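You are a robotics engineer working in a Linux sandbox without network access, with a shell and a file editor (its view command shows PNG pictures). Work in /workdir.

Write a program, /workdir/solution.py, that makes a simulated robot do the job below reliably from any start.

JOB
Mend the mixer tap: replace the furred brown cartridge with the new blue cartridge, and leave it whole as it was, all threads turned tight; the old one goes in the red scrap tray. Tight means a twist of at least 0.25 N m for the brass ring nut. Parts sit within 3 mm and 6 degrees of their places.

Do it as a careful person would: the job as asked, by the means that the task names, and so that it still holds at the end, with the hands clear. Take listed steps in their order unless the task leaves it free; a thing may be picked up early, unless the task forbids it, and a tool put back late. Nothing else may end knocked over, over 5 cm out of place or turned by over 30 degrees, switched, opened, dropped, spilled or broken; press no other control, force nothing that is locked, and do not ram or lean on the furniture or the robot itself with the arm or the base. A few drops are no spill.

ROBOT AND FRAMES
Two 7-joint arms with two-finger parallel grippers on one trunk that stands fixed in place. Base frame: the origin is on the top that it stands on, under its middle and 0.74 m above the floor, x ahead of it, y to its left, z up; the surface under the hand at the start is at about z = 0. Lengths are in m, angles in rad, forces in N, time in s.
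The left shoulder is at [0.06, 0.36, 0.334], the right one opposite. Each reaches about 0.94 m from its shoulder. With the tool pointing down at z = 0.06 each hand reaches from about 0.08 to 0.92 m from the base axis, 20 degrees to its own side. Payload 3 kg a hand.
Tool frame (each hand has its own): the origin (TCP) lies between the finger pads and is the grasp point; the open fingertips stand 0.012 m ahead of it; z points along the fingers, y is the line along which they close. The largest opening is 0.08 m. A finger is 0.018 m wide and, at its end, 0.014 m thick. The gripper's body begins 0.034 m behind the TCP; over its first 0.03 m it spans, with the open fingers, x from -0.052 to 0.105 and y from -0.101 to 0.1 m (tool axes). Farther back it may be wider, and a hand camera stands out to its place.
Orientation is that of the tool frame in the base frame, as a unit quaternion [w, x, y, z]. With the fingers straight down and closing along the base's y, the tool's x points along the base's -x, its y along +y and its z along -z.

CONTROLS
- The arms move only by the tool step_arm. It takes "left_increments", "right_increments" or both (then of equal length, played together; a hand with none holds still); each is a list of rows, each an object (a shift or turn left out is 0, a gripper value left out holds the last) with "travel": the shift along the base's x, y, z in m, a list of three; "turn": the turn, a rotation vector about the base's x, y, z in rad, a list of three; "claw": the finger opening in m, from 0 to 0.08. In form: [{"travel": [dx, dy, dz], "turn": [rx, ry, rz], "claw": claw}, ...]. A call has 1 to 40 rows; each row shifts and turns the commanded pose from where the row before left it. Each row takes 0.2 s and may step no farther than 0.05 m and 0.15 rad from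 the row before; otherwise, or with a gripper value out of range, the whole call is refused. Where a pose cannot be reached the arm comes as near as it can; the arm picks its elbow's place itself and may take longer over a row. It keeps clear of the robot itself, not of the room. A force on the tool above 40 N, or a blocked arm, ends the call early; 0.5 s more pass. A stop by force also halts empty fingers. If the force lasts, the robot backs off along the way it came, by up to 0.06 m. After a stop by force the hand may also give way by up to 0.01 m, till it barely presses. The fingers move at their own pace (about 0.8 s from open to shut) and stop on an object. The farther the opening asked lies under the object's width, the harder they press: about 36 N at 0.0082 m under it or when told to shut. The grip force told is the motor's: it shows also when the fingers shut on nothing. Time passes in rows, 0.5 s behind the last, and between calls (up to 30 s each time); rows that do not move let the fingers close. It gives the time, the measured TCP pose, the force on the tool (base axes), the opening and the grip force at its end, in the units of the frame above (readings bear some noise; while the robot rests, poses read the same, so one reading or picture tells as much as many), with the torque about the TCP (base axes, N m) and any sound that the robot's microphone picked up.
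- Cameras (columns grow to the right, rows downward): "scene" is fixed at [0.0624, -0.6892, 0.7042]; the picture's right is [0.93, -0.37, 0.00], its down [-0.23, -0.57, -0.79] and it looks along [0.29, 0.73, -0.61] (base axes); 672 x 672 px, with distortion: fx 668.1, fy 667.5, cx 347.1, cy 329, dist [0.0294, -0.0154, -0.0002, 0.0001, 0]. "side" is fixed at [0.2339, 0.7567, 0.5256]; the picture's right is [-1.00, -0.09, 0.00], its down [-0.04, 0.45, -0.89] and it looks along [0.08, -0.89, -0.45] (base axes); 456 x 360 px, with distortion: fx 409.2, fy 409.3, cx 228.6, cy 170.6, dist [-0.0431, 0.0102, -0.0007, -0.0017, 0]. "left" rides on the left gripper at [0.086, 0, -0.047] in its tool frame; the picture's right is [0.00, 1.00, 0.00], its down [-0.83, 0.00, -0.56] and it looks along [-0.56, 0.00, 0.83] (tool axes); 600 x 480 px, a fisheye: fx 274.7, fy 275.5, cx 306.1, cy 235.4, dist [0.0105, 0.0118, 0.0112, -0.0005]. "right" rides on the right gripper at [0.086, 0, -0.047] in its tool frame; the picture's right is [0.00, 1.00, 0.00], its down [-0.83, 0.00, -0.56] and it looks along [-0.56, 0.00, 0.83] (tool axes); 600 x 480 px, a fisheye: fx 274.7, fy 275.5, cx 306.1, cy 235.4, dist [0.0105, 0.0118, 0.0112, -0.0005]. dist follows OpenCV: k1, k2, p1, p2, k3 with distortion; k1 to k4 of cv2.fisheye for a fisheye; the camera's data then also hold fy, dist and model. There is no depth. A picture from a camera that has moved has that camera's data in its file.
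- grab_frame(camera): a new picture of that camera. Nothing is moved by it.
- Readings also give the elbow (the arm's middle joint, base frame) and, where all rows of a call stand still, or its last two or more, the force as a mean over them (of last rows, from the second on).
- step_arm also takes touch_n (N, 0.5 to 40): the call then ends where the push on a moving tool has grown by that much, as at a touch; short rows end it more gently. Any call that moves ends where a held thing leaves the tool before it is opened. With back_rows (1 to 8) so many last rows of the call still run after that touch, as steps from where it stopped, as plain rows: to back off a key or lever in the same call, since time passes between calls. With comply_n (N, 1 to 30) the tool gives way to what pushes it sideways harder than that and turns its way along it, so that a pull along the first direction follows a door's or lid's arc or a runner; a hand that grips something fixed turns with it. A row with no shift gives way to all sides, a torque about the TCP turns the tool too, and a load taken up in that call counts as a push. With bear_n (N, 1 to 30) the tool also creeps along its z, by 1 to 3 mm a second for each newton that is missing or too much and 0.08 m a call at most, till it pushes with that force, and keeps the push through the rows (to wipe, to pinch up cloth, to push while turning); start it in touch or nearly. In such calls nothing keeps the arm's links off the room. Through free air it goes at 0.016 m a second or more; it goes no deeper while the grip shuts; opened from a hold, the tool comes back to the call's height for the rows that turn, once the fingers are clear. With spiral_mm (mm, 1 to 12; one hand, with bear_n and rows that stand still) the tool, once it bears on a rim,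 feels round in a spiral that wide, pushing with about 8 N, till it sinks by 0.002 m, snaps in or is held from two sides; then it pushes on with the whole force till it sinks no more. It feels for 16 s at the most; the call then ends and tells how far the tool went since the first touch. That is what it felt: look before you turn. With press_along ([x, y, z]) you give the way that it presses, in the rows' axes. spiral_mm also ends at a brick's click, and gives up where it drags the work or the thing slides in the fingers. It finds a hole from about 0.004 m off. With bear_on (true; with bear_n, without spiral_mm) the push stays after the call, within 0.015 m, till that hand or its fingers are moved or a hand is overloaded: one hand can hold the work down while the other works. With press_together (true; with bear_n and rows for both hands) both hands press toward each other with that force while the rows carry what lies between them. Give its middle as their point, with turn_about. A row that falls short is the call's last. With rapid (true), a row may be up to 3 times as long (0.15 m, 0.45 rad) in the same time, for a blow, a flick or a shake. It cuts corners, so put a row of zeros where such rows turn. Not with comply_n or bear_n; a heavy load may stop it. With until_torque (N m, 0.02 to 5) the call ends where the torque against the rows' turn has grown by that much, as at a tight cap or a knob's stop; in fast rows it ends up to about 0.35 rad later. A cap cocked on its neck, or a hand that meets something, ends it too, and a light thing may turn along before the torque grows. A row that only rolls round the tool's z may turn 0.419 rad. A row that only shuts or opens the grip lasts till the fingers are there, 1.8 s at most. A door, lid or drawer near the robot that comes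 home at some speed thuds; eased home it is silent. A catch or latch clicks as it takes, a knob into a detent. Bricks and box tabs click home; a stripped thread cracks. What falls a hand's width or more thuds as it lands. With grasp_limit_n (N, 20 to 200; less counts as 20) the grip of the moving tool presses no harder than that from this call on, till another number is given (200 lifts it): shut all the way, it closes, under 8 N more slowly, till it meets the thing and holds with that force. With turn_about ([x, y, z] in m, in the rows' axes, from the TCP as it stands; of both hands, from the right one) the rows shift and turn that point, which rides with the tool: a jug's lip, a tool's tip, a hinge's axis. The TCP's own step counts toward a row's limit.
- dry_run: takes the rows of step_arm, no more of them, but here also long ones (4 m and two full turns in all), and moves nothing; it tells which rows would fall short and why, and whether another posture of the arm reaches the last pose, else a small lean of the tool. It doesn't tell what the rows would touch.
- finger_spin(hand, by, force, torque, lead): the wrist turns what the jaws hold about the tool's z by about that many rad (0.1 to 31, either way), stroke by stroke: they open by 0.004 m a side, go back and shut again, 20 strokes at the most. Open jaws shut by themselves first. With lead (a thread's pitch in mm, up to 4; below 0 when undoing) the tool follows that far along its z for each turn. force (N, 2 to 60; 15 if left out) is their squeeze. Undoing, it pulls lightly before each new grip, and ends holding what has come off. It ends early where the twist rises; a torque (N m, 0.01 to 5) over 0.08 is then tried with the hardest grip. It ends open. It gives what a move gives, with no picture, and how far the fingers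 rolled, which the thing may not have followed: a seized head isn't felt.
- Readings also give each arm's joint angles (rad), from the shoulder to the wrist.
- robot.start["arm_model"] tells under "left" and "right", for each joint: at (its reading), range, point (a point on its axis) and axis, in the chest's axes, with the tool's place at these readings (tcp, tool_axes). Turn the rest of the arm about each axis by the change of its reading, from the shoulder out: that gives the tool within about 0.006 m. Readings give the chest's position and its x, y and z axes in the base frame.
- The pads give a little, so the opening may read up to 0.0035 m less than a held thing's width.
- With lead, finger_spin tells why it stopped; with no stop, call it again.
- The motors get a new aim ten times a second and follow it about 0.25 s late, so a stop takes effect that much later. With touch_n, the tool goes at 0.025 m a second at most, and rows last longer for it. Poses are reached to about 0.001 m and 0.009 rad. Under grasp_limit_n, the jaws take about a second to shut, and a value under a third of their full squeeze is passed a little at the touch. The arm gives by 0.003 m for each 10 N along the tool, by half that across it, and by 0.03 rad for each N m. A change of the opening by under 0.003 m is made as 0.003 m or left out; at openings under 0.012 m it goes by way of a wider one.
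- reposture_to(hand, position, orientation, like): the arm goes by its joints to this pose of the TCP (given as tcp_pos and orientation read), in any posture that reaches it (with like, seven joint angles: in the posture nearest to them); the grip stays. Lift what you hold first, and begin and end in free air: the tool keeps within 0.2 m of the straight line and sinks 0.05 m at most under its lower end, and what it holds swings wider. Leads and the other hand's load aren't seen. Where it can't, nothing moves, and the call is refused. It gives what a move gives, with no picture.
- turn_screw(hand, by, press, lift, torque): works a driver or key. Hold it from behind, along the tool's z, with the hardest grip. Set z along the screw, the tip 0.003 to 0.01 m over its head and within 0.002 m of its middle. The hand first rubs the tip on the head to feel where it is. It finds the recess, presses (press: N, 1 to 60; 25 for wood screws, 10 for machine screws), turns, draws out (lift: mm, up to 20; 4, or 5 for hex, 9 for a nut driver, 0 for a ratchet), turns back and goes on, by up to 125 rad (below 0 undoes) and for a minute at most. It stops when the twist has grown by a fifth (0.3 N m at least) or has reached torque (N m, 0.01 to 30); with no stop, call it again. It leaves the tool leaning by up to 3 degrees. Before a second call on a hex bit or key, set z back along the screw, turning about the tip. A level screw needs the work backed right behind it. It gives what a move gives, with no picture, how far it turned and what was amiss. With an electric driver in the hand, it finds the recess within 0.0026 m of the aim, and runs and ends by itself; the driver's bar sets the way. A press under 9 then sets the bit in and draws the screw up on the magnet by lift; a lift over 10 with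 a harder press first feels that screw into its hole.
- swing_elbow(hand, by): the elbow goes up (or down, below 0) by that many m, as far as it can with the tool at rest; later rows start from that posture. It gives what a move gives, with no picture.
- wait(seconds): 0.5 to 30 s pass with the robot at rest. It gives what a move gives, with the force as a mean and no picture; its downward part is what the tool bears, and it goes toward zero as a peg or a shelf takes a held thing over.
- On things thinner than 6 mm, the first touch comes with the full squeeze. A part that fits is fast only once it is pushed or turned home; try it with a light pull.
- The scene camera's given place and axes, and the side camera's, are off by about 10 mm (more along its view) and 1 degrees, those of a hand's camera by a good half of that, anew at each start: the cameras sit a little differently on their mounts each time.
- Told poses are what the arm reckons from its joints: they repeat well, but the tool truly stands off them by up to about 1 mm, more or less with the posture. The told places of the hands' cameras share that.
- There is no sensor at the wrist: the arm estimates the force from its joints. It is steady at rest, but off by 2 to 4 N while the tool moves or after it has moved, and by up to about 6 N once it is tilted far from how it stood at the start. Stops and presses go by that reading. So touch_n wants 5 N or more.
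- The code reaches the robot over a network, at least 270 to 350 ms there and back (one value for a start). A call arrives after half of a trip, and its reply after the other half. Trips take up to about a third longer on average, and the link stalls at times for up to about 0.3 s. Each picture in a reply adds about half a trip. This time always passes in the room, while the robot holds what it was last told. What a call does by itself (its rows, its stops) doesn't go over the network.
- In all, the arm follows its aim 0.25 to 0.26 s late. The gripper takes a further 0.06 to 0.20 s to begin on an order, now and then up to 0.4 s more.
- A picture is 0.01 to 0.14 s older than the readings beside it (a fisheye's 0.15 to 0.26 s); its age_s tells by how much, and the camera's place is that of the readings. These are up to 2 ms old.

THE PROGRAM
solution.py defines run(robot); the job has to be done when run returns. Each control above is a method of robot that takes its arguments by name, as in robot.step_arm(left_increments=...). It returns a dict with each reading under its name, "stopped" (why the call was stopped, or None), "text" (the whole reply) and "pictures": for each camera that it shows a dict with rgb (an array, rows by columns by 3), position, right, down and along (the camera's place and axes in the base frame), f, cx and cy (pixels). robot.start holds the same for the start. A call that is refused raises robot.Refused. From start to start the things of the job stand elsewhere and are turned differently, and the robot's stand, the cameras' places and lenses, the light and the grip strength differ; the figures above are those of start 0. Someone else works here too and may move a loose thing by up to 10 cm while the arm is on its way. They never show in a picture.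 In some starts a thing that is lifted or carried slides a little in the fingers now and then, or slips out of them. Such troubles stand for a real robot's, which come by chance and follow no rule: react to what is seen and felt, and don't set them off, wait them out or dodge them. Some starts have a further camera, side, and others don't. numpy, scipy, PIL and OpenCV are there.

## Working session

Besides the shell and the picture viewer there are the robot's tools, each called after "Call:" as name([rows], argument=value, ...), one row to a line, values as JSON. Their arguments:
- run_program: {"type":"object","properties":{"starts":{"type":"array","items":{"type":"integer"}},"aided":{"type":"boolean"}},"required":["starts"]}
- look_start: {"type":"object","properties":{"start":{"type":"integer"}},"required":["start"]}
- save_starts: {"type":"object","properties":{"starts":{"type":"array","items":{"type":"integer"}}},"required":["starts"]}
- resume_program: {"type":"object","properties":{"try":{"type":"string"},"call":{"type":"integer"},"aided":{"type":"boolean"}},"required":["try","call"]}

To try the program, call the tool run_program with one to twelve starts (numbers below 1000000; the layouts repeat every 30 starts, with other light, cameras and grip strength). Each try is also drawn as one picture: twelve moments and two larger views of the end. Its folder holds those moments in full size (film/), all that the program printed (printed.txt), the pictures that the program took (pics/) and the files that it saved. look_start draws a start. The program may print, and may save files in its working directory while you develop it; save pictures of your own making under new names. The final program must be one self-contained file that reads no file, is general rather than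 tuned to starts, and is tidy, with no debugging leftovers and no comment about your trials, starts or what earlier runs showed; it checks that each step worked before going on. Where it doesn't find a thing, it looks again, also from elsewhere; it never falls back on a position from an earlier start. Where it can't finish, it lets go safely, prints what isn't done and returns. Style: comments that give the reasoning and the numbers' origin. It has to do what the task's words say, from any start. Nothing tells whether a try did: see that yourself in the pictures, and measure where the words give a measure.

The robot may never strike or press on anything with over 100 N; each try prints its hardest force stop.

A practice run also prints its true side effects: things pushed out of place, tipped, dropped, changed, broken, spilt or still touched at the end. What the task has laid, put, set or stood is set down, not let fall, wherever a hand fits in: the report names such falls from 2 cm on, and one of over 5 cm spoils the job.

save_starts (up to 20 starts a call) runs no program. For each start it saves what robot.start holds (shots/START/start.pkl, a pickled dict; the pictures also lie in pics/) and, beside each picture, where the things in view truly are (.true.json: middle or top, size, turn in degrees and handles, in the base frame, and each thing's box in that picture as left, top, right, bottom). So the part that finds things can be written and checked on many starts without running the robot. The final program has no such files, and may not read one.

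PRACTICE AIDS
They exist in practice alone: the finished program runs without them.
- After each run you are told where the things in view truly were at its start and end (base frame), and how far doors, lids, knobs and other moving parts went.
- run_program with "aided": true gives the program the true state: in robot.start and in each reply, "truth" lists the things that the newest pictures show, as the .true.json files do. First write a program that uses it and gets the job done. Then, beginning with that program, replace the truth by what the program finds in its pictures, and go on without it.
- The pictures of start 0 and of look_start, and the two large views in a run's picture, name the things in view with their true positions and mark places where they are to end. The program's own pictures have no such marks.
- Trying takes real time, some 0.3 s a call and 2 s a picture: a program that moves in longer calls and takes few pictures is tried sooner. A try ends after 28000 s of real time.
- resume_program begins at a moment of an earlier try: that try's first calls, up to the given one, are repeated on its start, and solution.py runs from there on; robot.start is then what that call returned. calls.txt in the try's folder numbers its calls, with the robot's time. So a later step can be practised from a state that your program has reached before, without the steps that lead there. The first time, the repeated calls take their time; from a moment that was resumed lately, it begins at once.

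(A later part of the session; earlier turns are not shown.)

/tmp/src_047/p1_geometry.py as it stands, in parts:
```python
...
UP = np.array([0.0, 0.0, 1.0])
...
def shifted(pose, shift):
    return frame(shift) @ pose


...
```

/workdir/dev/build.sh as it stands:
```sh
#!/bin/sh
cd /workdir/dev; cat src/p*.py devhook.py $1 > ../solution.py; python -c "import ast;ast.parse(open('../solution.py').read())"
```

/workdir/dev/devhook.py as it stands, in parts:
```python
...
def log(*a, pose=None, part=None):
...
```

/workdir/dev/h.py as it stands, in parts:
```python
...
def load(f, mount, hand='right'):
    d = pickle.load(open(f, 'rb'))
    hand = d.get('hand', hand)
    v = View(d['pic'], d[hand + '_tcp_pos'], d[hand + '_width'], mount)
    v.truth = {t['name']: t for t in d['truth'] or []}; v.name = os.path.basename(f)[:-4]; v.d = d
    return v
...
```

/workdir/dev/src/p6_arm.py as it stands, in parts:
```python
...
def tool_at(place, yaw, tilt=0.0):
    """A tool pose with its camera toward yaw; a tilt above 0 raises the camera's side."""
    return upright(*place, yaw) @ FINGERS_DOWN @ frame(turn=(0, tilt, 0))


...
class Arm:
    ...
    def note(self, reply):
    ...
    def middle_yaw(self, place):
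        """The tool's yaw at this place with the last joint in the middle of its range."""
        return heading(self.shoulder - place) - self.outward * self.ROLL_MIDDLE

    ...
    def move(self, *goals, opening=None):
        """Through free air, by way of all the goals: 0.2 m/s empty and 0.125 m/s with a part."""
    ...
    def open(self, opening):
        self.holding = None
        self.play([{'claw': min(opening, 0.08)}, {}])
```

```bash
cd /workdir/dev; grep -n "" /workdir/runs/047_start168/log.txt | sed -n 345,506p | grep -v "^[0-9]*:@" | cut -c1-330 | awk 'NR<12 || NR>110'
```

```text
345:[758.9] r p=[0.2355 0.0284 0.1561] yaw=39.0 lean=[ 0.1 -0.1] F=[ 0.3 -3.8 -0.9] Tz=0.06 w=0.0500 g=37 j7=-3.00 
346:[761.9] r p=[0.2352 0.0282 0.155 ] yaw=38.5 lean=[0.2 0.1] F=[ 2.8  0.3 -1.1] Tz=0.12 w=0.0619 g=0 j7=-3.00 
347:[764.9] r p=[0.2359 0.0291 0.1558] yaw=-177.9 lean=[-0.2 -0. ] F=[2.1 0.7 0.3] Tz=0.00 w=0.0619 g=0 j7=0.32 
348:[766.0] r p=[0.2359 0.0288 0.1557] yaw=-177.6 lean=[-0.   0.1] F=[2.5 0.  1.3] Tz=0.08 w=0.0619 g=0 j7=0.31 
349:[767.8] r p=[0.2359 0.0287 0.1557] yaw=-177.6 lean=[-0.1  0.1] F=[ 2.1 -3.3  2.3] Tz=0.05 w=0.0500 g=37 j7=0.31 
350:[768.8] r p=[0.2359 0.0287 0.1557] yaw=-177.6 lean=[-0.1  0.1] F=[ 2.7 -2.7  1.4] Tz=0.08 w=0.0500 g=37 j7=0.31 
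351:[771.9] r p=[0.2357 0.0286 0.1568] yaw=38.8 lean=[ 0.2 -0.2] F=[-1.8 -5.   0.1] Tz=-0.04 w=0.0500 g=37 j7=-2.99 
352:[773.7] r p=[0.2357 0.0285 0.1567] yaw=39.0 lean=[ 0.2 -0.2] F=[ 2.7 -1.   0.1] Tz=0.00 w=0.0619 g=0 j7=-3.00 
353:[776.7] r p=[0.236  0.0289 0.1563] yaw=-177.9 lean=[-0.2 -0.1] F=[ 1.6  1.4 -1.9] Tz=0.23 w=0.0619 g=0 j7=0.33 
354:[777.7] r p=[0.236  0.0289 0.1564] yaw=-177.4 lean=[-0.2 -0.1] F=[ 1.3  0.8 -1.6] Tz=0.19 w=0.0619 g=0 j7=0.32 
355:[779.6] r p=[0.236  0.0288 0.1563] yaw=-177.4 lean=[-0.2 -0.1] F=[ 1.   0.9 -2.1] Tz=0.20 w=0.0500 g=37 j7=0.32 
472:[960.0] r p=[ 0.3399 -0.4116  0.2503] yaw=169.7 lean=[-0.1  0. ] F=[ 2.1 -0.9 -0.8] Tz=0.12 w=0.0800 g=0 j7=0.48 
473:[964.5] r p=[ 0.3717 -0.4572  0.114 ] yaw=-100.6 lean=[0.2 0.1] F=[ 1.4  1.1 -0.2] Tz=0.04 w=0.0800 g=0 j7=-0.79 
475:[966.9] r p=[ 0.3714 -0.4575  0.2498] yaw=-100.6 lean=[ 0.3 -0.2] F=[ 1.8 -0.5  0. ] Tz=-0.01 w=0.0800 g=0 j7=-0.88 
476:[970.4] r p=[ 0.4278 -0.3974  0.1139] yaw=-30.3 lean=[0.  0.1] F=[3.5 0.3 0.5] Tz=0.08 w=0.0800 g=0 j7=-1.80 
478:# candidates ring nut [(0.49, [0.38, -0.42, 0.014]), (0.1, [0.369, -0.418, 0.024]), (0.37, [0.38, -0.42, 0.013])]
479:# examine ring nut 4 0.49 at [ 0.38  -0.42   0.014] tilt 0 ERR [-0.2 -0.8 -0.1]  truetilt 0
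480:# cheapest (np.float64(0.02), 'tilt', 0)
481:# grasp right (np.float64(0.07200000000000001), False) skew 0
482:[977.0] r p=[ 0.4283 -0.398   0.25  ] yaw=-30.3 lean=[ 0.1 -0.1] F=[ 2.5 -0.6  0.2] Tz=0.05 w=0.0800 g=0 j7=-1.86 
483:[983.1] r p=[ 0.3802 -0.4205  0.0727] yaw=179.9 lean=[-0.1  0.2] F=[ 1.8  1.  -0.2] Tz=0.21 w=0.0720 g=0 j7=0.77 
485:# see ring nut 0.48 at [ 0.379 -0.42   0.014] tilt 0 ERR [-1.  -0.5 -0.1]  truetilt 0
486:[984.7] r p=[ 0.3801 -0.4195  0.0578] yaw=180.0 lean=[-0.1  0.2] F=[ 1.6  1.2 -0.3] Tz=0.18 w=0.0720 g=0 j7=0.79 
487:[985.7] r p=[ 0.3792 -0.4195  0.0578] yaw=180.0 lean=[-0.1  0.1] F=[ 2.2 -0.5 -0.6] Tz=0.08 w=0.0720 g=0 j7=0.79 
488:[988.4] r p=[ 0.3792 -0.4197  0.023 ] yaw=180.0 lean=[-0.1  0.1] F=[ 2.7 -0.8  0.2] Tz=0.14 w=0.0720 g=0 j7=0.84 
489:[990.2] r p=[ 0.3794 -0.4199  0.023 ] yaw=-180.0 lean=[0.3 0.1] F=[ 1.4 -3.6  0.1] Tz=0.00 w=0.0496 g=37 j7=0.83 
490:[991.6] r p=[ 0.3794 -0.4198  0.0734] yaw=-180.0 lean=[0.3 0.2] F=[ 4.2 -0.2 -1.5] Tz=0.04 w=0.0496 g=37 j7=0.76 
491:[992.8] r p=[ 0.3792 -0.4201  0.0925] yaw=-180.0 lean=[0.3 0.2] F=[ 2.6  0.1 -2.7] Tz=0.12 w=0.0496 g=37 j7=0.73 right hand out of reach, approached as far as the arm can: row 2 (row 2: the arm would meet the robot's body; short by 0.022 m and 0.0 rad)
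492:# TROUBLE a pose was out of reach
493:[993.9] r p=[ 0.379  -0.4193  0.0923] yaw=-180.0 lean=[0.3 0.1] F=[ 1.6 -0.7 -0.6] Tz=0.03 w=0.0496 g=38 j7=0.73 right hand out of reach, approached as far as the arm can: row 1 (row 1: the arm would meet the robot's body; short by 0.003 m and 0.0 rad)
494:[995.2] r p=[ 0.379  -0.4193  0.0923] yaw=-180.0 lean=[0.3 0.1] F=[ 1.7 -0.8 -0.7] Tz=0.04 w=0.0496 g=37 j7=0.73 right hand out of reach, approached as far as the arm can: row 1 (row 1: the arm would meet the robot's body; short by 0.004 m and 0.0 rad)
495:[996.5] r p=[ 0.379  -0.4193  0.0923] yaw=-180.0 lean=[0.3 0.1] F=[ 1.6 -0.9 -0.7] Tz=0.02 w=0.0496 g=37 j7=0.73 right hand out of reach, approached as far as the arm can: row 1 (row 1: the arm would meet the robot's body; short by 0.004 m and 0.0 rad)
496:[997.9] r p=[ 0.379  -0.4193  0.0923] yaw=-180.0 lean=[0.3 0.1] F=[ 1.7 -0.9 -0.8] Tz=0.02 w=0.0496 g=37 j7=0.73 right hand out of reach, approached as far as the arm can: row 1 (row 1: the arm would meet the robot's body; short by 0.004 m and 0.0 rad)
497:[999.2] r p=[ 0.379  -0.4193  0.0923] yaw=-180.0 lean=[0.3 0.1] F=[ 1.6 -0.8 -0.8] Tz=0.03 w=0.0496 g=37 j7=0.73 right hand out of reach, approached as far as the arm can: row 1 (row 1: the arm would meet the robot's body; short by 0.004 m and 0.0 rad)
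498:[1000.5] r p=[ 0.379  -0.4193  0.0923] yaw=-180.0 lean=[0.3 0.1] F=[ 1.7 -0.8 -0.7] Tz=0.03 w=0.0496 g=37 j7=0.73 right hand out of reach, approached as far as the arm can: row 1 (row 1: the arm would meet the robot's body; short by 0.004 m and 0.0 rad)
499:[1001.6] r p=[ 0.379  -0.4193  0.0923] yaw=-180.0 lean=[0.3 0.1] F=[ 1.6 -0.8 -0.6] Tz=0.04 w=0.0496 g=38 j7=0.73 right hand out of reach, approached as far as the arm can: row 1 (row 1: the arm would meet the robot's body; short by 0.022 m and 0.0 rad)
500:# TROUBLE a pose was out of reach
501:[1002.6] r p=[ 0.379  -0.4193  0.0923] yaw=-180.0 lean=[0.3 0.1] F=[ 1.7 -0.8 -0.8] Tz=0.02 w=0.0496 g=37 j7=0.73 right hand out of reach, approached as far as the arm can: row 1 (row 1: the arm would meet the robot's body; short by 0.004 m and 0.0 rad)
502:[1003.9] r p=[ 0.379  -0.4193  0.0923] yaw=-180.0 lean=[0.3 0.1] F=[ 1.6 -0.8 -0.7] Tz=0.03 w=0.0496 g=37 j7=0.73 right hand out of reach, approached as far as the arm can: row 1 (row 1: the arm would meet the robot's body; short by 0.004 m and 0.0 rad)
503:[1005.3] r p=[ 0.379  -0.4193  0.0923] yaw=-180.0 lean=[0.3 0.1] F=[ 1.6 -0.8 -0.8] Tz=0.02 w=0.0496 g=37 j7=0.73 right hand out of reach, approached as far as the arm can: row 1 (row 1: the arm would meet the robot's body; short by 0.004 m and 0.0 rad)
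504:[1006.6] r p=[ 0.379  -0.4192  0.0923] yaw=-180.0 lean=[0.3 0.1] F=[ 1.7 -0.7 -0.8] Tz=0.03 w=0.0496 g=37 j7=0.73 right hand out of reach, approached as far as the arm can: row 1 (row 1: the arm would meet the robot's body; short by 0.004 m and 0.0 rad)
505:[1008.0] r p=[ 0.379  -0.4192  0.0923] yaw=-180.0 lean=[0.3 0.1] F=[ 1.7 -0.7 -0.8] Tz=0.02 w=0.0496 g=37 j7=0.73 right hand out of reach, approached as far as the arm can: row 1 (row 1: the arm would meet the robot's body; short by 0.004 m and 0.0 rad)
506:[1009.3] r p=[ 0.379  -0.4193  0.0923] yaw=-180.0 lean=[0.3 0.1] F=[ 1.7 -0.8 -0.8] Tz=0.02 w=0.0496 g=37 j7=0.73 right hand out of reach, approached as far as the arm can: row 1 (row 1: the arm would meet the robot's body; short by 0.004 m and 0.0 rad)
```

```bash
cd /workdir/dev; cat > /tmp/jt.py <<'EOF'
import pickle,glob,sys,numpy as np
np.set_printoptions(suppress=True,precision=2,linewidth=200)
for f in sorted(glob.glob('/workdir/runs/%s/[0-9]*.pkl'%sys.argv[1])):
    d=pickle.load(open(f,'rb'))
    print(f.split('/')[-1][:44].ljust(44), np.array(d['right_tcp_pos']), np.array(d['right_joint angles']), np.array(d['right_elbow']))
EOF
python /tmp/jt.py 047_start168 | awk 'NR%2==1 || NR>52'; python - <<'EOF'
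import pickle
d=pickle.load(open('/workdir/shots/0/start.pkl','rb'))
for j in d['arm_model']['right']['joints'] if 'joints' in d['arm_model']['right'] else d['arm_model']['right']: print(j)
EOF
```

```text
000_prepare-survey_.pkl                      [ 0.36 -0.27  0.4 ] [ 0.2  -0.8   0.07  2.6   0.06  1.34  0.24] [-0.11 -0.39  0.61]
002_measure_tap-circle_slab_.pkl             [ 0.31 -0.01  0.25] [ 0.28 -0.29  0.68  2.55  0.25  0.84  1.03] [ 0.02 -0.32  0.66]
004_measure_tap-circle_slab_.pkl             [ 0.27 -0.06  0.25] [ 0.64 -0.46  0.33  2.75  0.2   0.84 -0.54] [-0.01 -0.38  0.65]
006_measure_tap-circle_slab_.pkl             [ 0.21 -0.04  0.25] [ 0.98 -0.5   0.16  2.79  0.1   0.84 -2.06] [ 0.01 -0.42  0.65]
008_found_round-look_over_newcartridge.pkl   [0.25 0.22 0.25] [ 1.06  0.28  0.22  1.92 -0.07  0.95  1.31] [ 0.12 -0.21  0.62]
010_examine-look_round_newcartridge.pkl      [0.24 0.19 0.14] [ 0.96  0.38  0.3   2.13 -0.18  0.65  0.12] [ 0.15 -0.19  0.6 ]
012_pull_off-hover_over_tap_lever.pkl        [0.23 0.03 0.24] [ 0.7  -0.25  0.46  2.59  0.16  0.78 -1.01] [ 0.03 -0.34  0.66]
014_examine-look_round_lever.pkl             [ 0.46 -0.05  0.16] [ 0.13  0.18  0.52  2.37 -0.16  0.61  1.11] [ 0.18 -0.3   0.63]
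016_examine-look_round_lever.pkl             [ 0.46 -0.16  0.11] [ 0.36  0.16  0.1   2.56 -0.04  0.42 -1.62] [ 0.18 -0.31  0.63]
018_pick_up-come_up_to_lever.pkl             [ 0.42 -0.14  0.07] [ 0.43  0.26  0.11  2.53 -0.03  0.53 -3.03] [ 0.2  -0.29  0.62]
020_park-set_down_lever.pkl                  [ 0.45 -0.21  0.07] [ 0.87  0.26 -0.43  2.63  0.41  0.3   0.07] [ 0.18 -0.26  0.62]
022_search-look_over_dome.pkl                [0.23 0.03 0.25] [ 1.22 -0.25 -0.07  2.57 -0.02  0.81  1.17] [ 0.07 -0.36  0.66]
024_examine-look_round_dome.pkl              [ 0.22 -0.01  0.24] [ 1.34 -0.37 -0.2   2.7  -0.1   0.8   0.07] [ 0.07 -0.4   0.66]
026_examine-look_round_dome.pkl              [0.23 0.08 0.24] [ 1.79 -0.12 -0.58  2.44 -0.09  0.81 -2.66] [ 0.1  -0.32  0.66]
028_examine-look_round_dome.pkl              [0.15 0.05 0.16] [ 1.17 -0.05  0.19  2.65  0.02  0.54  1.31] [ 0.07 -0.29  0.65]
030_examine-look_round_dome.pkl              [ 0.22 -0.06  0.16] [ 1.74 -0.36 -0.76  2.89 -0.46  0.56 -2.12] [ 0.12 -0.41  0.65]
032_examine-look_round_dome.pkl              [0.3  0.06 0.15] [ 1.55  0.13 -0.48  2.44  0.11  0.58  1.23] [ 0.1  -0.25  0.64]
034_examine-look_round_dome.pkl              [0.37 0.01 0.15] [ 1.78  0.19 -0.88  2.44  0.26  0.6  -1.5 ] [ 0.1  -0.24  0.63]
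036_found_round-look_over_dome.pkl           [ 0.25 -0.09  0.25] [ 1.2  -0.59 -0.27  2.85 -0.2   0.88  1.11] [ 0.04 -0.47  0.64]
038_examine-look_round_dome.pkl              [ 0.37 -0.25  0.13] [ 0.97 -0.23 -0.72  2.93 -0.38  0.42  0.79] [ 0.1  -0.4   0.66]
040_examine-look_round_dome.pkl              [ 0.42 -0.12  0.13] [ 2.21 -0.61 -1.74  2.55 -0.98  0.75 -2.05] [ 0.24 -0.47  0.59]
042_examine-look_round_dome.pkl              [0.31 0.11 0.13] [ 1.59  0.32 -0.5   2.29  0.26  0.59  1.13] [ 0.1  -0.19  0.61]
044_examine-look_round_dome.pkl              [0.37 0.04 0.13] [ 1.72  0.3  -0.77  2.38  0.4   0.58 -1.93] [ 0.09 -0.2   0.62]
046_pick_up-come_up_to_dome.pkl              [0.35 0.1  0.07] [ 1.72  0.96 -0.94  1.75  0.88  1.48 -0.11] [ 0.08 -0.07  0.47]
048_set_down-shake_off_dome.pkl              [ 0.43 -0.33  0.05] [ 1.39  0.84 -0.61  2.77  1.02 -0.44  0.76] [ 0.16 -0.09  0.49]
050_found_round-look_over_dome.pkl           [ 0.44 -0.34  0.25] [ 2.4   0.57 -2.32  2.7   0.53  0.93 -0.34] [ 0.01 -0.23  0.63]
052_examine-look_round_dome.pkl              [ 0.39 -0.33  0.13] [ 2.22  0.39 -1.94  2.89  0.78  0.53 -0.53] [ 0.07 -0.24  0.64]
053_examine-look_round_dome.pkl              [ 0.43 -0.37  0.13] [ 2.06  0.17 -2.    2.8   0.37  0.44 -1.94] [ 0.12 -0.31  0.65]
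054_examine-look_round_dome.pkl              [ 0.47 -0.3   0.13] [ 2.11 -0.05 -1.98  2.67 -0.12  0.45 -2.64] [ 0.15 -0.36  0.65]
055_pick_up-come_up_to_dome.pkl              [ 0.45 -0.35  0.07] [ 2.29 -0.39 -2.42  2.46  0.09  0.8  -2.54] [ 0.22 -0.46  0.6 ]
056_park-set_down_dome.pkl                   [ 0.42 -0.32  0.06] [ 2.22 -0.58 -2.46  2.4   0.4   1.04  0.51] [ 0.24 -0.51  0.56]
057_set_down-shake_off_dome.pkl              [ 0.42 -0.32  0.04] [ 2.22 -0.69 -2.48  2.35  0.35  1.04  0.52] [ 0.25 -0.53  0.54]
058_park-set_down_dome.pkl                   [ 0.44 -0.36  0.06] [ 2.19 -0.65 -2.5   2.27  0.33  1.17  0.54] [ 0.24 -0.53  0.55]
059_found_round-look_over_dome.pkl           [ 0.42 -0.32  0.25] [ 2.37  0.69 -2.23  2.72  0.64  1.   -0.38] [-0.01 -0.2   0.61]
060_examine-look_round_dome.pkl              [ 0.44 -0.27  0.12] [ 1.88  0.65 -1.49  2.65  1.07  0.76  0.6 ] [ 0.08 -0.15  0.58]
061_examine-look_round_dome.pkl              [ 0.38 -0.32  0.12] [ 2.2   0.44 -1.85  2.9   0.89  0.55 -0.61] [ 0.06 -0.22  0.63]
062_examine-look_round_dome.pkl              [ 0.43 -0.36  0.12] [ 2.12  0.16 -2.03  2.82  0.36  0.41 -1.93] [ 0.12 -0.31  0.65]
063_examine-look_round_dome.pkl              [ 0.46 -0.28  0.12] [ 2.15 -0.06 -2.    2.7  -0.14  0.42 -2.62] [ 0.15 -0.36  0.65]
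064_unscrew-hover_over_tap_ringnut.pkl       [0.24 0.03 0.2 ] [ 2.84  1.02 -1.73  2.52  1.12  1.22  0.31] [-0.17 -0.2   0.51]
065_park-set_down_ringnut.pkl                [ 0.38 -0.42  0.06] [ 1.51  0.9  -1.31  2.78  1.54  0.86 -1.16] [ 0.15 -0.1   0.51]
066_park-set_down_ringnut.pkl                [ 0.39 -0.42  0.07] [ 1.5   0.9  -1.38  2.74  1.31  0.96 -1.05] [ 0.16 -0.11  0.52]
067_pull_off-hover_over_tap_oldcartridge.pkl [0.26 0.03 0.2 ] [ 2.51  0.96 -1.67  2.36  1.15  1.59  0.24] [-0.1  -0.14  0.52]
068_scrap-see_tray_oldcartridge.pkl          [ 0.34 -0.31  0.32] [ 2.41  1.18 -2.38  2.77  0.7   1.46 -0.48] [-0.1  -0.14  0.51]
069_scrap-set_down_oldcartridge.pkl          [ 0.29 -0.3   0.08] [ 2.03  0.64 -1.54  2.89  0.97  1.01 -0.5 ] [ 0.05 -0.15  0.59]
070_scrap-set_down_oldcartridge.pkl          [ 0.31 -0.3   0.09] [ 2.    0.62 -1.58  2.84  0.89  1.02 -0.49] [ 0.06 -0.16  0.59]
071_is_scrapped-see_tray_oldcartridge.pkl    [ 0.35 -0.31  0.32] [ 2.4   1.19 -2.37  2.77  0.7   1.46 -0.48] [-0.1  -0.13  0.51]
072_fetch-look_over_newcartridge.pkl         [0.25 0.23 0.25] [ 2.36  0.78 -1.32  1.86  0.82  1.2   0.75] [-0.05 -0.14  0.55]
073_pick_up-come_up_to_newcartridge.pkl      [0.25 0.23 0.1 ] [ 1.37  0.54 -0.12  1.97  0.09  0.63  1.23] [ 0.11 -0.13  0.56]
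074_insert-hover_over_tap_newcartridge.pkl   [0.24 0.03 0.24] [ 1.33 -0.22 -0.19  2.58 -0.05  0.79  0.71] [ 0.08 -0.35  0.66]
075_fit-insert_newcartridge.pkl              [0.24 0.03 0.19] [ 1.33 -0.11 -0.19  2.63 -0.05  0.62  0.56] [ 0.09 -0.32  0.66]
076_check_seat-hover_over_tap_newcartridge.p [0.24 0.03 0.2 ] [ 1.28 -0.17 -0.14  2.64 -0.06  0.64  0.59] [ 0.08 -0.34  0.66]
077_fetch-look_over_ringnut.pkl              [ 0.38 -0.42  0.25] [ 0.47 -0.75 -0.71  2.84 -0.56  0.99  0.24] [-0.07 -0.48  0.61]
078_pick_up-come_up_to_ringnut.pkl           [ 0.38 -0.42  0.07] [ 0.8   0.07 -0.89  2.93  0.35  0.17 -0.43] [ 0.16 -0.35  0.65]
079_found_round-look_over_ringnut.pkl        [ 0.38 -0.42  0.25] [ 0.46 -0.74 -0.7   2.84 -0.55  0.99  0.23] [-0.07 -0.48  0.61]
080_examine-look_round_ringnut.pkl           [ 0.42 -0.38  0.11] [ 0.39 -0.07 -0.47  2.86 -0.11  0.35  1.43] [ 0.12 -0.37  0.65]
081_examine-look_round_ringnut.pkl           [ 0.34 -0.41  0.11] [ 0.58 -0.37 -1.02  3.03 -0.81  0.44  0.53] [ 0.04 -0.46  0.64]
082_examine-look_round_ringnut.pkl           [ 0.37 -0.46  0.11] [ 0.95 -1.16 -1.59  2.82 -1.45  1.18 -0.79] [-0.04 -0.64  0.46]
083_examine-look_round_ringnut.pkl           [ 0.43 -0.4   0.11] [ 1.28 -1.3  -1.62  2.69 -1.49  1.31 -1.8 ] [ 0.05 -0.68  0.41]
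084_pick_up-come_up_to_ringnut.pkl           [ 0.38 -0.42  0.07] [ 1.17 -1.04 -1.75  2.8  -1.54  1.02  0.77] [ 0.03 -0.65  0.48]
at
range
point
axis
slides
tcp
tool_axes
```

```bash
cd /workdir/dev; cat > /tmp/js.py <<'EOF'
import pickle,glob,sys,numpy as np
np.set_printoptions(suppress=True,precision=2,linewidth=200)
for r in sorted(glob.glob('/workdir/runs/04[0-7]_*'))+sorted(glob.glob('/workdir/runs/026_*')):
    J=[];E=[]
    for f in sorted(glob.glob(r+'/[0-9]*.pkl')):
        d=pickle.load(open(f,'rb'))
        if 'right_joint angles' in d: J.append(d['right_joint angles']);E.append(d['right_elbow'])
    if not J: continue
    J=np.array(J);E=np.array(E)
    n=sum('out of reach' in l for l in open(r+'/log.txt') if l.startswith('['))
    print(r.split('/')[-1].ljust(16),len(J),'j3',J[:,2].min(),J[:,2].max(),'j5',J[:,4].min(),J[:,4].max(),'elbow z',E[:,2].min(),'short',n)
EOF
python /tmp/js.py; python - <<'EOF'
import pickle
d=pickle.load(open('/workdir/shots/0/start.pkl','rb'))
print(d['arm_model']['right']['range'],d['arm_model']['right']['at'])
EOF
grep -n "" /workdir/runs/047_start168/calls.txt | awk '$2>985 && $2<996'; cat d10.py
```

```text
040_start152     49 j3 -0.126 0.808 j5 -0.625 0.309 elbow z 0.443 short 0
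040_start153     49 j3 0.012 2.609 j5 -0.778 0.962 elbow z 0.4781 short 0
040_start154     49 j3 0.075 2.384 j5 -0.637 1.087 elbow z 0.4779 short 0
040_start155     47 j3 -0.333 2.41 j5 -0.541 0.703 elbow z 0.4901 short 0
040_start156     73 j3 -2.238 0.749 j5 -1.311 0.721 elbow z 0.5139 short 0
040_start157     49 j3 -0.016 2.436 j5 -1.246 0.436 elbow z 0.5052 short 0
040_start158     49 j3 -0.237 2.241 j5 -1.136 0.808 elbow z 0.5479 short 0
040_start159     49 j3 0.024 2.601 j5 -0.705 0.859 elbow z 0.4881 short 0
040_start160     49 j3 -0.171 2.218 j5 -0.414 1.049 elbow z 0.4988 short 0
040_start161     85 j3 -2.403 0.728 j5 -0.867 1.382 elbow z 0.5011 short 0
040_start162     49 j3 -0.066 2.25 j5 -1.22 0.819 elbow z 0.535 short 0
040_start163     49 j3 0.063 2.553 j5 -0.81 0.965 elbow z 0.4572 short 0
042_start104     99 j3 -2.197 2.475 j5 -1.26 1.422 elbow z 0.44 short 0
042_start105     49 j3 -0.244 2.564 j5 -0.71 0.962 elbow z 0.5078 short 0
042_start156     49 j3 -0.208 2.039 j5 -0.506 1.018 elbow z 0.5381 short 0
042_start96      78 j3 -0.258 2.485 j5 -1.508 0.862 elbow z 0.3989 short 0
043_start156     59 j3 -0.476 2.047 j5 -0.379 1.447 elbow z 0.535 short 0
044_start156     63 j3 -0.812 0.942 j5 -0.721 1.031 elbow z 0.5909 short 0
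045_start106     49 j3 -0.052 2.588 j5 -1.016 0.86 elbow z 0.4379 short 0
045_start107     101 j3 -0.155 2.508 j5 -1.194 1.489 elbow z 0.412 short 0
045_start108     62 j3 -0.056 2.506 j5 -1.29 0.976 elbow z 0.5312 short 0
045_start109     144 j3 -1.677 1.6 j5 -1.169 1.349 elbow z 0.447 short 0
045_start164     89 j3 -1.002 2.513 j5 -1.22 1.258 elbow z 0.397 short 0
045_start165     124 j3 -2.508 2.197 j5 -1.328 1.951 elbow z 0.3419 short 0
045_start166     83 j3 -0.099 2.386 j5 -1.096 1.178 elbow z 0.4381 short 0
045_start167     207 j3 -2.471 1.834 j5 -2.632 1.564 elbow z 0.4049 short 1
047_start107     147 j3 -1.698 1.539 j5 -1.045 1.361 elbow z 0.4752 short 3
047_start109     92 j3 -1.962 0.618 j5 -1.295 0.932 elbow z 0.385 short 3
047_start165     66 j3 -0.326 2.574 j5 -0.745 0.902 elbow z 0.497 short 0
047_start168     85 j3 -2.503 0.677 j5 -1.541 1.536 elbow z 0.415 short 83
047_start169     161 j3 -2.313 2.473 j5 -2.023 1.365 elbow z 0.3429 short 6
047_start180     71 j3 -0.103 2.18 j5 -0.445 1.22 elbow z 0.4489 short 0
047_start181     175 j3 -2.457 0.737 j5 -1.26 2.012 elbow z 0.399 short 0
047_start182     72 j3 -0.133 2.443 j5 -0.96 1.216 elbow z 0.4099 short 0
[[-2.86234, 2.86234], [-1.72788, 1.72788], [-2.86234, 2.86234], [0.10472, 3.03687], [-2.86234, 2.86234], [-0.57596, 3.12414], [-3.64774, 2.07694]] [0.25848, -0.35064, 0.1864, 2.29441, 0.06999, 1.19328, 0.40823]
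508:508 985.7 s step_arm
509:509 988.4 s step_arm
510:510 990.2 s step_arm
511:511 991.6 s step_arm
512:512 992.8 s step_arm
513:513 993.9 s step_arm
514:514 994.2 s dry_run
515:515 995.2 s step_arm
516:516 995.5 s dry_run
# resume with the lever already fallen
_prepare = Job.prepare
def _prepare2(self, spare):
    if self.tap is None:
        self.right.move(shifted(self.right.aim, (0.35 - self.right.place[2]) * UP))
    _prepare(self, spare)
    self.lying[LEVER] = upright(0.38, -0.11, 0, 0) @ LEVER.rests[0]
_prepare2.__name__ = 'prepare'
Job.prepare = _prepare2
```

```bash
cd /workdir/dev; for s in 109 169; do echo == $s; grep -n -B3 "TROUBLE a pose\|no way to set" /workdir/runs/047_start$s/log.txt | cut -c1-300; done; python /tmp/jt.py 047_start169 | awk 'NR%4==1'
```

```text
== 109
321-@ 053_examine-look_round_oldcartridge
322-[661.3] r p=[0.3184 0.0846 0.2496] yaw=-26.1 lean=[0.2 0.1] F=[ 0.1 -1.   0.5] Tz=0.01 w=0.0799 g=0 j7=-1.30 
323-[663.6] r p=[0.2887 0.1356 0.2846] yaw=25.2 lean=[0.1 0.1] F=[-0.4  0.7  0.9] Tz=0.01 w=0.0799 g=0 j7=-2.04 right hand out of reach, approached as far as the arm can: row 7 (row 7: joint 1 at its end (1 is at the shoulder); short by 0.005 m and 0.07 rad)
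324:# TROUBLE a pose was out of reach
--
337-@ 057_examine-look_round_oldcartridge
338-[689.7] r p=[0.3195 0.0852 0.2498] yaw=-25.7 lean=[-0.  0.] F=[0.2 0.2 1.3] Tz=0.08 w=0.0799 g=0 j7=-1.31 
339-[691.9] r p=[0.2881 0.135  0.2852] yaw=25.1 lean=[ 0.3 -0.3] F=[ 0.8 -0.6  0.1] Tz=0.09 w=0.0799 g=0 j7=-2.00 right hand out of reach, approached as far as the arm can: row 7 (row 7: joint 1 at its end (1 is at the shoulder); short by 0.005 m and 0.052 rad)
340:# TROUBLE a pose was out of reach
--
353-@ 061_examine-look_round_oldcartridge
354-[717.9] r p=[0.3182 0.0851 0.2495] yaw=-25.9 lean=[0.2 0.1] F=[-0.7  0.  -0.2] Tz=-0.04 w=0.0799 g=0 j7=-1.29 
355-[720.2] r p=[0.2878 0.1354 0.2845] yaw=25.5 lean=[ 0.1 -0.3] F=[ 0.3 -0.8  0.3] Tz=0.06 w=0.0799 g=0 j7=-1.99 right hand out of reach, approached as far as the arm can: row 7 (row 7: joint 1 at its end (1 is at the shoulder); short by 0.005 m and 0.07 rad)
356:# TROUBLE a pose was out of reach
== 169
307-# grasp right (np.float64(0.078), False) skew 59
308-[766.2] r p=[ 0.4774 -0.3073  0.2498] yaw=-16.9 lean=[ 0.2 -0. ] F=[-0.6  0.5 -0.2] Tz=0.06 w=0.0781 g=0 j7=-1.95 
309-[771.9] r p=[ 0.4111 -0.3565  0.155 ] yaw=-134.6 lean=[ 21.4 -20.8] F=[-0.3  1.4  0.3] Tz=0.02 w=0.0781 g=0 j7=-0.67 right hand out of reach, approached as far as the arm can: row 22 (row 22: the arm would meet the robot's body; short by 0.012 m and 0.0 rad)
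310:# TROUBLE a pose was out of reach
--
333-# grasp right (np.float64(0.078), False) skew 59
334-[835.1] r p=[ 0.4791 -0.2995  0.2503] yaw=-15.7 lean=[ 0.1 -0. ] F=[ 0.   0.1 -0.9] Tz=0.03 w=0.0781 g=0 j7=-1.97 
335-[840.8] r p=[ 0.4113 -0.3565  0.1668] yaw=-135.3 lean=[ 21.2 -21.4] F=[-0.9 -0.2  0.1] Tz=-0.01 w=0.0781 g=0 j7=-0.59 right hand out of reach, approached as far as the arm can: row 22 (row 22: the arm would meet the robot's body; short by 0.024 m and 0.0 rad)
336:# TROUBLE a pose was out of reach
--
676-[1524.5] r p=[ 0.3775 -0.118   0.016 ] yaw=-178.2 lean=[  0.8 -25.1] F=[-1.9  0.8 -0.6] Tz=-0.02 w=0.0341 g=40 j7=2.00 
677-[1525.7] r p=[ 0.3555 -0.1189  0.0615] yaw=-178.2 lean=[  0.8 -25.1] F=[ 0.3 -0.1 -2. ] Tz=0.23 w=0.0341 g=40 j7=1.95 
678-# cheapest False
679:# TROUBLE there is no way to set the old cartridge down
000_prepare-survey_.pkl                      [ 0.36 -0.27  0.4 ] [ 0.35 -0.8  -0.04  2.6  -0.03  1.34  0.32] [-0.1  -0.42  0.61]
004_measure_tap-circle_slab_.pkl             [0.28 0.01 0.25] [ 0.66 -0.24  0.38  2.55  0.12  0.82 -0.48] [ 0.04 -0.34  0.66]
008_found_round-look_over_newcartridge.pkl   [0.3  0.27 0.25] [ 1.18  0.46  0.04  1.64 -0.02  1.04  1.23] [ 0.14 -0.16  0.58]
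012_examine-look_round_newcartridge.pkl      [0.29 0.33 0.14] [ 0.84  0.85  0.55  1.43 -0.49  1.   -2.5 ] [ 0.22 -0.12  0.49]
016_examine-look_round_lever.pkl             [0.25 0.03 0.28] [ 0.85 -0.28  0.26  2.51  0.09  0.91 -0.07] [ 0.04 -0.35  0.66]
020_examine-look_round_lever.pkl             [0.26 0.06 0.27] [ 0.7  -0.18  0.41  2.44  0.1   0.88  1.24] [ 0.05 -0.32  0.66]
024_drag_out-come_up_to_lever.pkl            [0.34 0.01 0.12] [ 1.08  0.2  -0.25  2.46  1.02  0.69 -2.31] [ 0.15 -0.25  0.63]
028_examine-look_round_lever.pkl             [ 0.32 -0.02  0.14] [ 1.16  0.02 -0.25  2.64  0.01  0.48 -1.67] [ 0.11 -0.29  0.65]
032_examine-look_round_lever.pkl             [ 0.31 -0.01  0.15] [ 0.91  0.    0.04  2.63 -0.    0.51  1.54] [ 0.11 -0.29  0.65]
036_pick_up-come_up_to_lever.pkl             [0.34 0.02 0.1 ] [ 1.56  0.41 -0.69  2.28  0.69  0.91 -2.78] [ 0.11 -0.17  0.6 ]
040_examine-look_round_lever.pkl             [ 0.47 -0.23  0.11] [ 1.59  0.36 -1.17  2.59  0.72  0.52 -0.51] [ 0.13 -0.22  0.62]
044_search-look_over_dome.pkl                [0.28 0.1  0.25] [ 1.51 -0.   -0.39  2.3   0.    0.84  1.12] [ 0.1  -0.29  0.65]
048_examine-look_round_dome.pkl              [0.28 0.15 0.24] [ 1.62  0.15 -0.45  2.14  0.08  0.87 -2.8 ] [ 0.09 -0.24  0.64]
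052_examine-look_round_dome.pkl              [ 0.46 -0.17  0.12] [ 2.27 -0.36 -1.91  2.55 -0.67  0.57 -1.19] [ 0.21 -0.42  0.62]
056_set_down-shake_off_dome.pkl              [ 0.43 -0.34  0.04] [-2.18 -0.61  2.45  2.33 -0.03  1.05 -0.51] [ 0.24 -0.2   0.56]
060_examine-look_round_dome.pkl              [ 0.39 -0.34  0.13] [-2.03  0.42  1.88  2.88 -0.82  0.56  0.56] [ 0.08 -0.49  0.63]
064_examine-look_round_dome.pkl              [ 0.46 -0.29  0.13] [-2.12 -0.01  2.3   2.7   0.02  0.44  1.31] [ 0.14 -0.34  0.65]
068_found_round-look_over_dome.pkl           [ 0.43 -0.34  0.25] [-2.36  0.56  2.39  2.71 -0.47  0.92  0.42] [ 0.02 -0.48  0.63]
072_examine-look_round_dome.pkl              [ 0.48 -0.31  0.13] [-1.5   1.05  1.51  2.55 -1.3   1.11 -1.87] [ 0.16 -0.63  0.49]
076_park-set_down_dome.pkl                   [ 0.46 -0.37  0.06] [-1.11  0.82  0.78  2.17  0.16  1.22  0.69] [ 0.23 -0.58  0.51]
080_examine-look_round_dome.pkl              [ 0.44 -0.37  0.12] [-0.95 -0.06  0.95  2.78  0.12  0.4  -1.76] [ 0.13 -0.34  0.65]
084_examine-look_round_ringnut.pkl           [0.26 0.15 0.24] [-1.28 -0.12  2.47  2.2   0.1   0.85  1.23] [ 0.08 -0.25  0.64]
088_found_round-look_over_ringnut.pkl        [ 0.37 -0.05  0.25] [-1.57  0.32  2.36  2.54 -0.29  0.85  1.  ] [ 0.12 -0.4   0.65]
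092_examine-look_round_ringnut.pkl           [0.42 0.01 0.24] [-0.69  0.57  1.56  2.24 -0.69  1.02 -2.25] [ 0.24 -0.41  0.6 ]
096_found_round-look_over_ringnut.pkl        [ 0.54 -0.39  0.25] [ 0.23 -0.08 -0.3   2.39 -0.03  0.83 -0.04] [ 0.12 -0.37  0.65]
100_examine-look_round_ringnut.pkl           [ 0.55 -0.36  0.1 ] [ 0.54  0.29 -0.5   2.43  0.3   0.48 -2.95] [ 0.22 -0.31  0.62]
104_found_round-look_over_ringnut.pkl        [ 0.54 -0.38  0.25] [ 0.66 -0.13 -0.69  2.41 -0.11  0.83  0.04] [ 0.11 -0.39  0.66]
108_examine-look_round_ringnut.pkl           [ 0.55 -0.35  0.09] [ 2.05 -0.57 -2.11  2.38 -0.89  0.65 -2.12] [ 0.22 -0.51  0.58]
112_examine-look_round_oldcartridge.pkl      [0.27 0.07 0.25] [ 1.39 -0.11 -0.27  2.43 -0.04  0.82  0.03] [ 0.09 -0.32  0.66]
116_examine-look_round_oldcartridge.pkl      [ 0.32 -0.1   0.12] [ 0.89 -0.05 -0.11  2.82 -0.02  0.36  0.01] [ 0.11 -0.31  0.65]
120_park-set_down_oldcartridge.pkl           [ 0.38 -0.12  0.05] [ 0.61  0.25 -0.02  2.73 -0.41  0.11  1.  ] [ 0.19 -0.27  0.62]
124_examine-look_round_oldcartridge.pkl      [ 0.34 -0.14  0.12] [ 0.72 -0.07 -0.07  2.86  0.    0.36 -0.01] [ 0.11 -0.33  0.66]
128_park-set_down_oldcartridge.pkl           [ 0.41 -0.12  0.07] [-1.08  1.44  1.17  2.32 -0.6   1.    1.45] [ 0.28 -0.6   0.34]
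132_examine-look_round_oldcartridge.pkl      [ 0.39 -0.15  0.14] [-1.14  0.79  1.57  2.66 -1.15  0.9   0.78] [ 0.23 -0.53  0.56]
136_scrap-see_tray_oldcartridge.pkl          [ 0.31 -0.21  0.32] [-1.78  1.12  2.43  2.79 -0.64  1.4   1.13] [ 0.06 -0.62  0.53]
140_fetch-look_over_newcartridge.pkl         [0.29 0.28 0.25] [-1.32 -0.6   2.4   1.61  0.44  1.11  0.96] [ 0.06 -0.12  0.56]
144_check_seat-hover_over_tap_newcartridge.p [0.29 0.1  0.2 ] [-1.   -0.27  2.01  2.25  0.62  0.94  0.92] [ 0.06 -0.22  0.63]
148_fit-insert_ringnut.pkl                   [0.28 0.1  0.18] [-0.87 -0.31  2.    2.32  0.42  0.74 -0.03] [ 0.03 -0.21  0.62]
152_insert-hover_over_tap_dome.pkl           [0.29 0.1  0.23] [-0.55 -0.43  1.63  2.29  0.55  0.9  -0.13] [-0.01 -0.22  0.62]
156_pick_up-come_up_to_lever.pkl             [ 0.48 -0.22  0.07] [-0.34  0.36  0.6   2.47 -0.25  0.56 -2.54] [ 0.24 -0.37  0.61]
160_is_scrapped-see_tray_oldcartridge.pkl    [ 0.31 -0.21  0.32] [-0.3  -1.13  0.73  2.78  0.65  1.41 -0.06] [-0.17 -0.23  0.52]
```

```bash
cd /workdir/dev; python /tmp/jt.py 040_start159 | tail -37; cat d8.py | head -70
```

```text
012_examine-look_round_newcartridge.pkl      [0.34 0.28 0.14] [ 0.71  0.77  0.55  1.57 -0.47  0.93 -2.49] [ 0.24 -0.15  0.51]
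013_pull_off-hover_over_tap_lever.pkl        [0.32 0.03 0.23] [ 0.52 -0.1   0.45  2.45  0.06  0.79 -0.58] [ 0.08 -0.31  0.66]
014_park-set_down_lever.pkl                  [ 0.47 -0.18  0.05] [ 0.2   0.33  0.18  2.55 -0.22  0.28  0.83] [ 0.23 -0.31  0.61]
015_park-set_down_lever.pkl                  [ 0.47 -0.18  0.07] [ 0.17  0.29  0.21  2.55 -0.17  0.33  0.8 ] [ 0.22 -0.32  0.61]
016_pull_off-hover_over_tap_dome.pkl         [0.32 0.03 0.21] [ 0.43 -0.04  0.55  2.48  0.04  0.7   0.48] [ 0.09 -0.3   0.65]
017_park-set_down_dome.pkl                   [ 0.49 -0.29  0.07] [ 0.07  0.25  0.08  2.6  -0.07  0.3   0.21] [ 0.22 -0.34  0.62]
018_set_down-shake_off_dome.pkl              [ 0.49 -0.29  0.05] [ 0.09  0.32  0.05  2.59 -0.11  0.23  0.24] [ 0.24 -0.34  0.61]
019_park-set_down_dome.pkl                   [ 0.49 -0.29  0.1 ] [ 0.07  0.15  0.08  2.62 -0.07  0.36  0.21] [ 0.19 -0.34  0.63]
020_unscrew-hover_over_tap_ringnut.pkl       [0.32 0.03 0.2 ] [ 0.36 -0.04  0.62  2.48  0.03  0.69  1.08] [ 0.09 -0.3   0.65]
021_park-set_down_ringnut.pkl                [ 0.55 -0.39  0.06] [-0.56  0.43  0.43  2.39 -0.46  0.4   0.26] [ 0.25 -0.44  0.59]
022_park-set_down_ringnut.pkl                [ 0.55 -0.39  0.07] [-0.57  0.39  0.45  2.39 -0.41  0.44  0.23] [ 0.24 -0.43  0.6 ]
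023_pull_off-hover_over_tap_oldcartridge.pkl [0.34 0.03 0.2 ] [-0.24  0.23  1.1   2.28  0.12  0.99  0.86] [ 0.18 -0.31  0.63]
024_scrap-see_tray_oldcartridge.pkl          [ 0.33 -0.27  0.32] [-0.21 -0.96  0.49  2.81  0.41  1.25 -0.05] [-0.14 -0.28  0.57]
025_scrap-set_down_oldcartridge.pkl          [ 0.33 -0.27  0.08] [-0.42  0.05  0.69  2.81  0.12  0.69  0.16] [ 0.15 -0.34  0.65]
026_scrap-set_down_oldcartridge.pkl          [ 0.36 -0.27  0.09] [-0.42  0.05  0.67  2.75  0.1   0.75  0.16] [ 0.15 -0.34  0.65]
027_is_scrapped-see_tray_oldcartridge.pkl    [ 0.33 -0.27  0.32] [-0.21 -0.96  0.48  2.81  0.42  1.25 -0.06] [-0.14 -0.28  0.58]
028_fetch-look_over_newcartridge.pkl         [0.35 0.23 0.25] [-1.14 -0.7   2.05  1.71  0.68  1.16  0.71] [ 0.03 -0.12  0.55]
029_fetch-pick_up_newcartridge.pkl           [0.35 0.23 0.1 ] [-1.26 -0.91  2.25  1.75  0.86  0.94  0.63] [ 0.04 -0.07  0.49]
030_insert-hover_over_tap_newcartridge.pkl   [0.32 0.03 0.24] [-0.38 -0.42  1.34  2.43  0.54  0.89  0.64] [-0.01 -0.24  0.63]
031_fit-insert_newcartridge.pkl              [0.32 0.03 0.19] [-0.61 -0.34  1.61  2.47  0.53  0.73  0.67] [ 0.02 -0.23  0.63]
032_check_seat-hover_over_tap_newcartridge.p [0.32 0.03 0.2 ] [-0.5  -0.34  1.49  2.46  0.48  0.78  0.7 ] [ 0.01 -0.24  0.63]
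033_fetch-look_over_ringnut.pkl              [ 0.55 -0.39  0.25] [-0.69 -0.07  0.63  2.36  0.06  0.84 -0.11] [ 0.13 -0.35  0.65]
034_fetch-pick_up_ringnut.pkl                [ 0.55 -0.39  0.07] [-0.61  0.39  0.48  2.4  -0.44  0.43  0.26] [ 0.24 -0.44  0.6 ]
035_insert-hover_over_tap_ringnut.pkl        [0.32 0.03 0.22] [-0.33 -0.23  1.31  2.46  0.31  0.77  0.03] [ 0.04 -0.27  0.65]
036_fit-insert_ringnut.pkl                   [0.32 0.03 0.18] [-0.72 -0.16  1.71  2.48  0.26  0.67  0.07] [ 0.07 -0.26  0.64]
037_check_seat-hover_over_tap_ringnut.pkl    [0.32 0.03 0.2 ] [-0.95  0.08  1.92  2.48 -0.11  0.7  -0.36] [ 0.12 -0.31  0.65]
038_fetch-look_over_dome.pkl                 [ 0.49 -0.29  0.25] [-1.88  0.47  2.04  2.52 -0.53  0.92  0.55] [ 0.1  -0.49  0.63]
039_fetch-pick_up_dome.pkl                   [ 0.49 -0.29  0.09] [-0.86  0.36  0.91  2.56 -0.7   0.45  0.67] [ 0.21 -0.44  0.61]
040_insert-hover_over_tap_dome.pkl           [0.32 0.03 0.23] [-1.29  0.14  2.26  2.46 -0.15  0.78  0.38] [ 0.12 -0.33  0.65]
041_fit-insert_dome.pkl                      [0.33 0.03 0.2 ] [-1.25  0.02  2.21  2.47 -0.02  0.69  0.27] [ 0.11 -0.3   0.65]
042_check_seat-hover_over_tap_dome.pkl       [0.32 0.03 0.21] [-1.2   0.07  2.17  2.48 -0.08  0.71  0.31] [ 0.11 -0.31  0.65]
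043_fetch-look_over_lever.pkl                [ 0.43 -0.17  0.25] [-1.74  0.46  2.2   2.59 -0.47  0.9   0.83] [ 0.11 -0.47  0.64]
044_fetch-pick_up_lever.pkl                  [ 0.46 -0.18  0.07] [-2.05 -0.31  2.6   2.66  0.29  0.1   0.56] [ 0.17 -0.23  0.61]
045_insert-hover_over_tap_lever.pkl          [0.33 0.03 0.21] [-0.7   0.38  1.67  2.44 -0.54  0.84 -0.14] [ 0.2  -0.37  0.63]
046_fit-insert_lever.pkl                     [0.33 0.03 0.21] [-0.69  0.39  1.65  2.45 -0.56  0.79 -0.15] [ 0.2  -0.37  0.63]
047_check_seat-hover_over_tap_lever.pkl      [0.32 0.03 0.23] [-0.81  0.41  1.79  2.43 -0.53  0.88 -0.15] [ 0.19 -0.38  0.63]
048_is_scrapped-see_tray_oldcartridge.pkl    [ 0.33 -0.27  0.32] [-2.04  1.1   2.46  2.79 -0.61  1.38  0.89] [-0.01 -0.61  0.53]
# fault injection: parts are let fall in motion, within the first 3 to 22 cm after a lift
_play = Arm.play; _grip = Arm.grip; _persist = Job.persist
_st = dict(rng=None, part=None, left=0, at=None, step='', dist=None, pics=0)
def _persist2(self, step, part=None):
    if part is None: return _persist(self, step)
    if _st['rng'] is None: _st['rng'] = np.random.default_rng(int(1e4 * self.right.place[0]) + SEED)
    _st.update(part=part, step=step.__name__, pics=_count[0])
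    _st['left'] = int(_st['rng'].random() < CHANCE.get((step.__name__, part), 0))
    _st['dist'] = _st['rng'].uniform(0.03, 0.22)
    log('STEP', step.__name__, part.name)
    if step.__name__ == 'fit' and STOP: raise SystemExit
    return _persist(self, step, part)
Job.persist = _persist2
def _grip2(self, *a, **k):
    _grip(self, *a, **k); _st['at'] = self.place.copy(); _st['gone'] = 0.0
Arm.grip = _grip2
def _play2(self, rows, **options):
    if self.holding is not None and _st['left'] and not options:
        p = self.aim[:3, 3].copy()
        for k, row in enumerate(rows):
            p += row.get('travel', 0)
            if p[2] - _st['at'][2] > 0.03 or _st['gone']: _st['gone'] += np.linalg.norm(row.get('travel', 0))
            if _st['gone'] > _st['dist'] - 0.03 and _st['gone'] and k < 36:
                _st['left'] = 0; held = self.holding; self.holding = None
                rows = [dict(r) for r in rows[:k + 3]]; rows[max(k - 1, 0)]['claw'] = min(held + 0.012, 0.08)
                _play(self, rows + [{}] * 4)
                log('DROP', _st['part'].name)
                self.holding = held
                return _play(self, [{'claw': 0.0}, {}])
    return _play(self, rows, **options)
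Arm.play = _play2
_look1 = Arm.look
def _look2(self):
    if _count[0] - _st['pics'] > CAP: _st['pics'] = _count[0]; raise Lost('picture cap')
    return _look1(self)
Arm.look = _look2
_run = run
def run(robot):
    with contextlib.suppress(SystemExit): _run(robot)
SEED, CAP, STOP = 5, 130, False
CHANCE = {('lay_aside', LEVER): 0.8, ('lay_aside', DOME): 0.7, ('lay_aside', NUT): 0.6, ('scrap', OLD): 0.7}
```

```bash
cd /workdir/dev; cat > d11.py <<'EOF'
def run(robot):
    arm = Arm(robot, 'right')
    def show(tag): print(tag, arm.reply['clock'], arm.place, np.round(arm.reply['right_joint angles'], 2), arm.reply['right_elbow'], arm.reply['stopped'], [l for l in arm.reply['text'].splitlines() if not l.startswith(('clock', 'left', 'right_', 'chest'))])
    show('start')
    for k in range(2):
        try:
            arm.note(robot.swing_elbow(hand='right', by=0.3)); show('swung')
        except robot.Refused as r: print('refused', r)
    arm.aim = arm.pose
    try:
        arm.move(shifted(arm.aim, (0.3 - arm.place[2]) * UP)); show('up')
        home = np.array([0.28, 0.12, 0.42]); goal = tool_at(home, arm.middle_yaw(home))
        arm.move(goal); show('home')
        arm.note(robot.swing_elbow(hand='right', by=0.3)); show('swung')
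        arm.note(robot.reposture_to(hand='right', position=arm.reply['right_tcp_pos'], orientation=arm.reply['right_orientation'], like=[1.1, 0, 0, 2.0, 0, 1.1, -0.8])); show('reposture')
        arm.move(shifted(arm.aim, -0.05 * UP)); show('down')
        arm.note(robot.reposture_to(hand='right', position=arm.reply['right_tcp_pos'], orientation=arm.reply['right_orientation'], like=[-1.1, 0, 2.2, 2.0, 0, 1.1, -0.8])); show('reposture away')
        arm.note(robot.reposture_to(hand='right', position=arm.reply['right_tcp_pos'], orientation=arm.reply['right_orientation'], like=[1.1, 0, 0, 2.0, 0, 1.1, -0.8])); show('reposture')
    except Exception as r: print('exc', r); show('x')
EOF
sh build.sh d11.py
```

```text
(no output)
```

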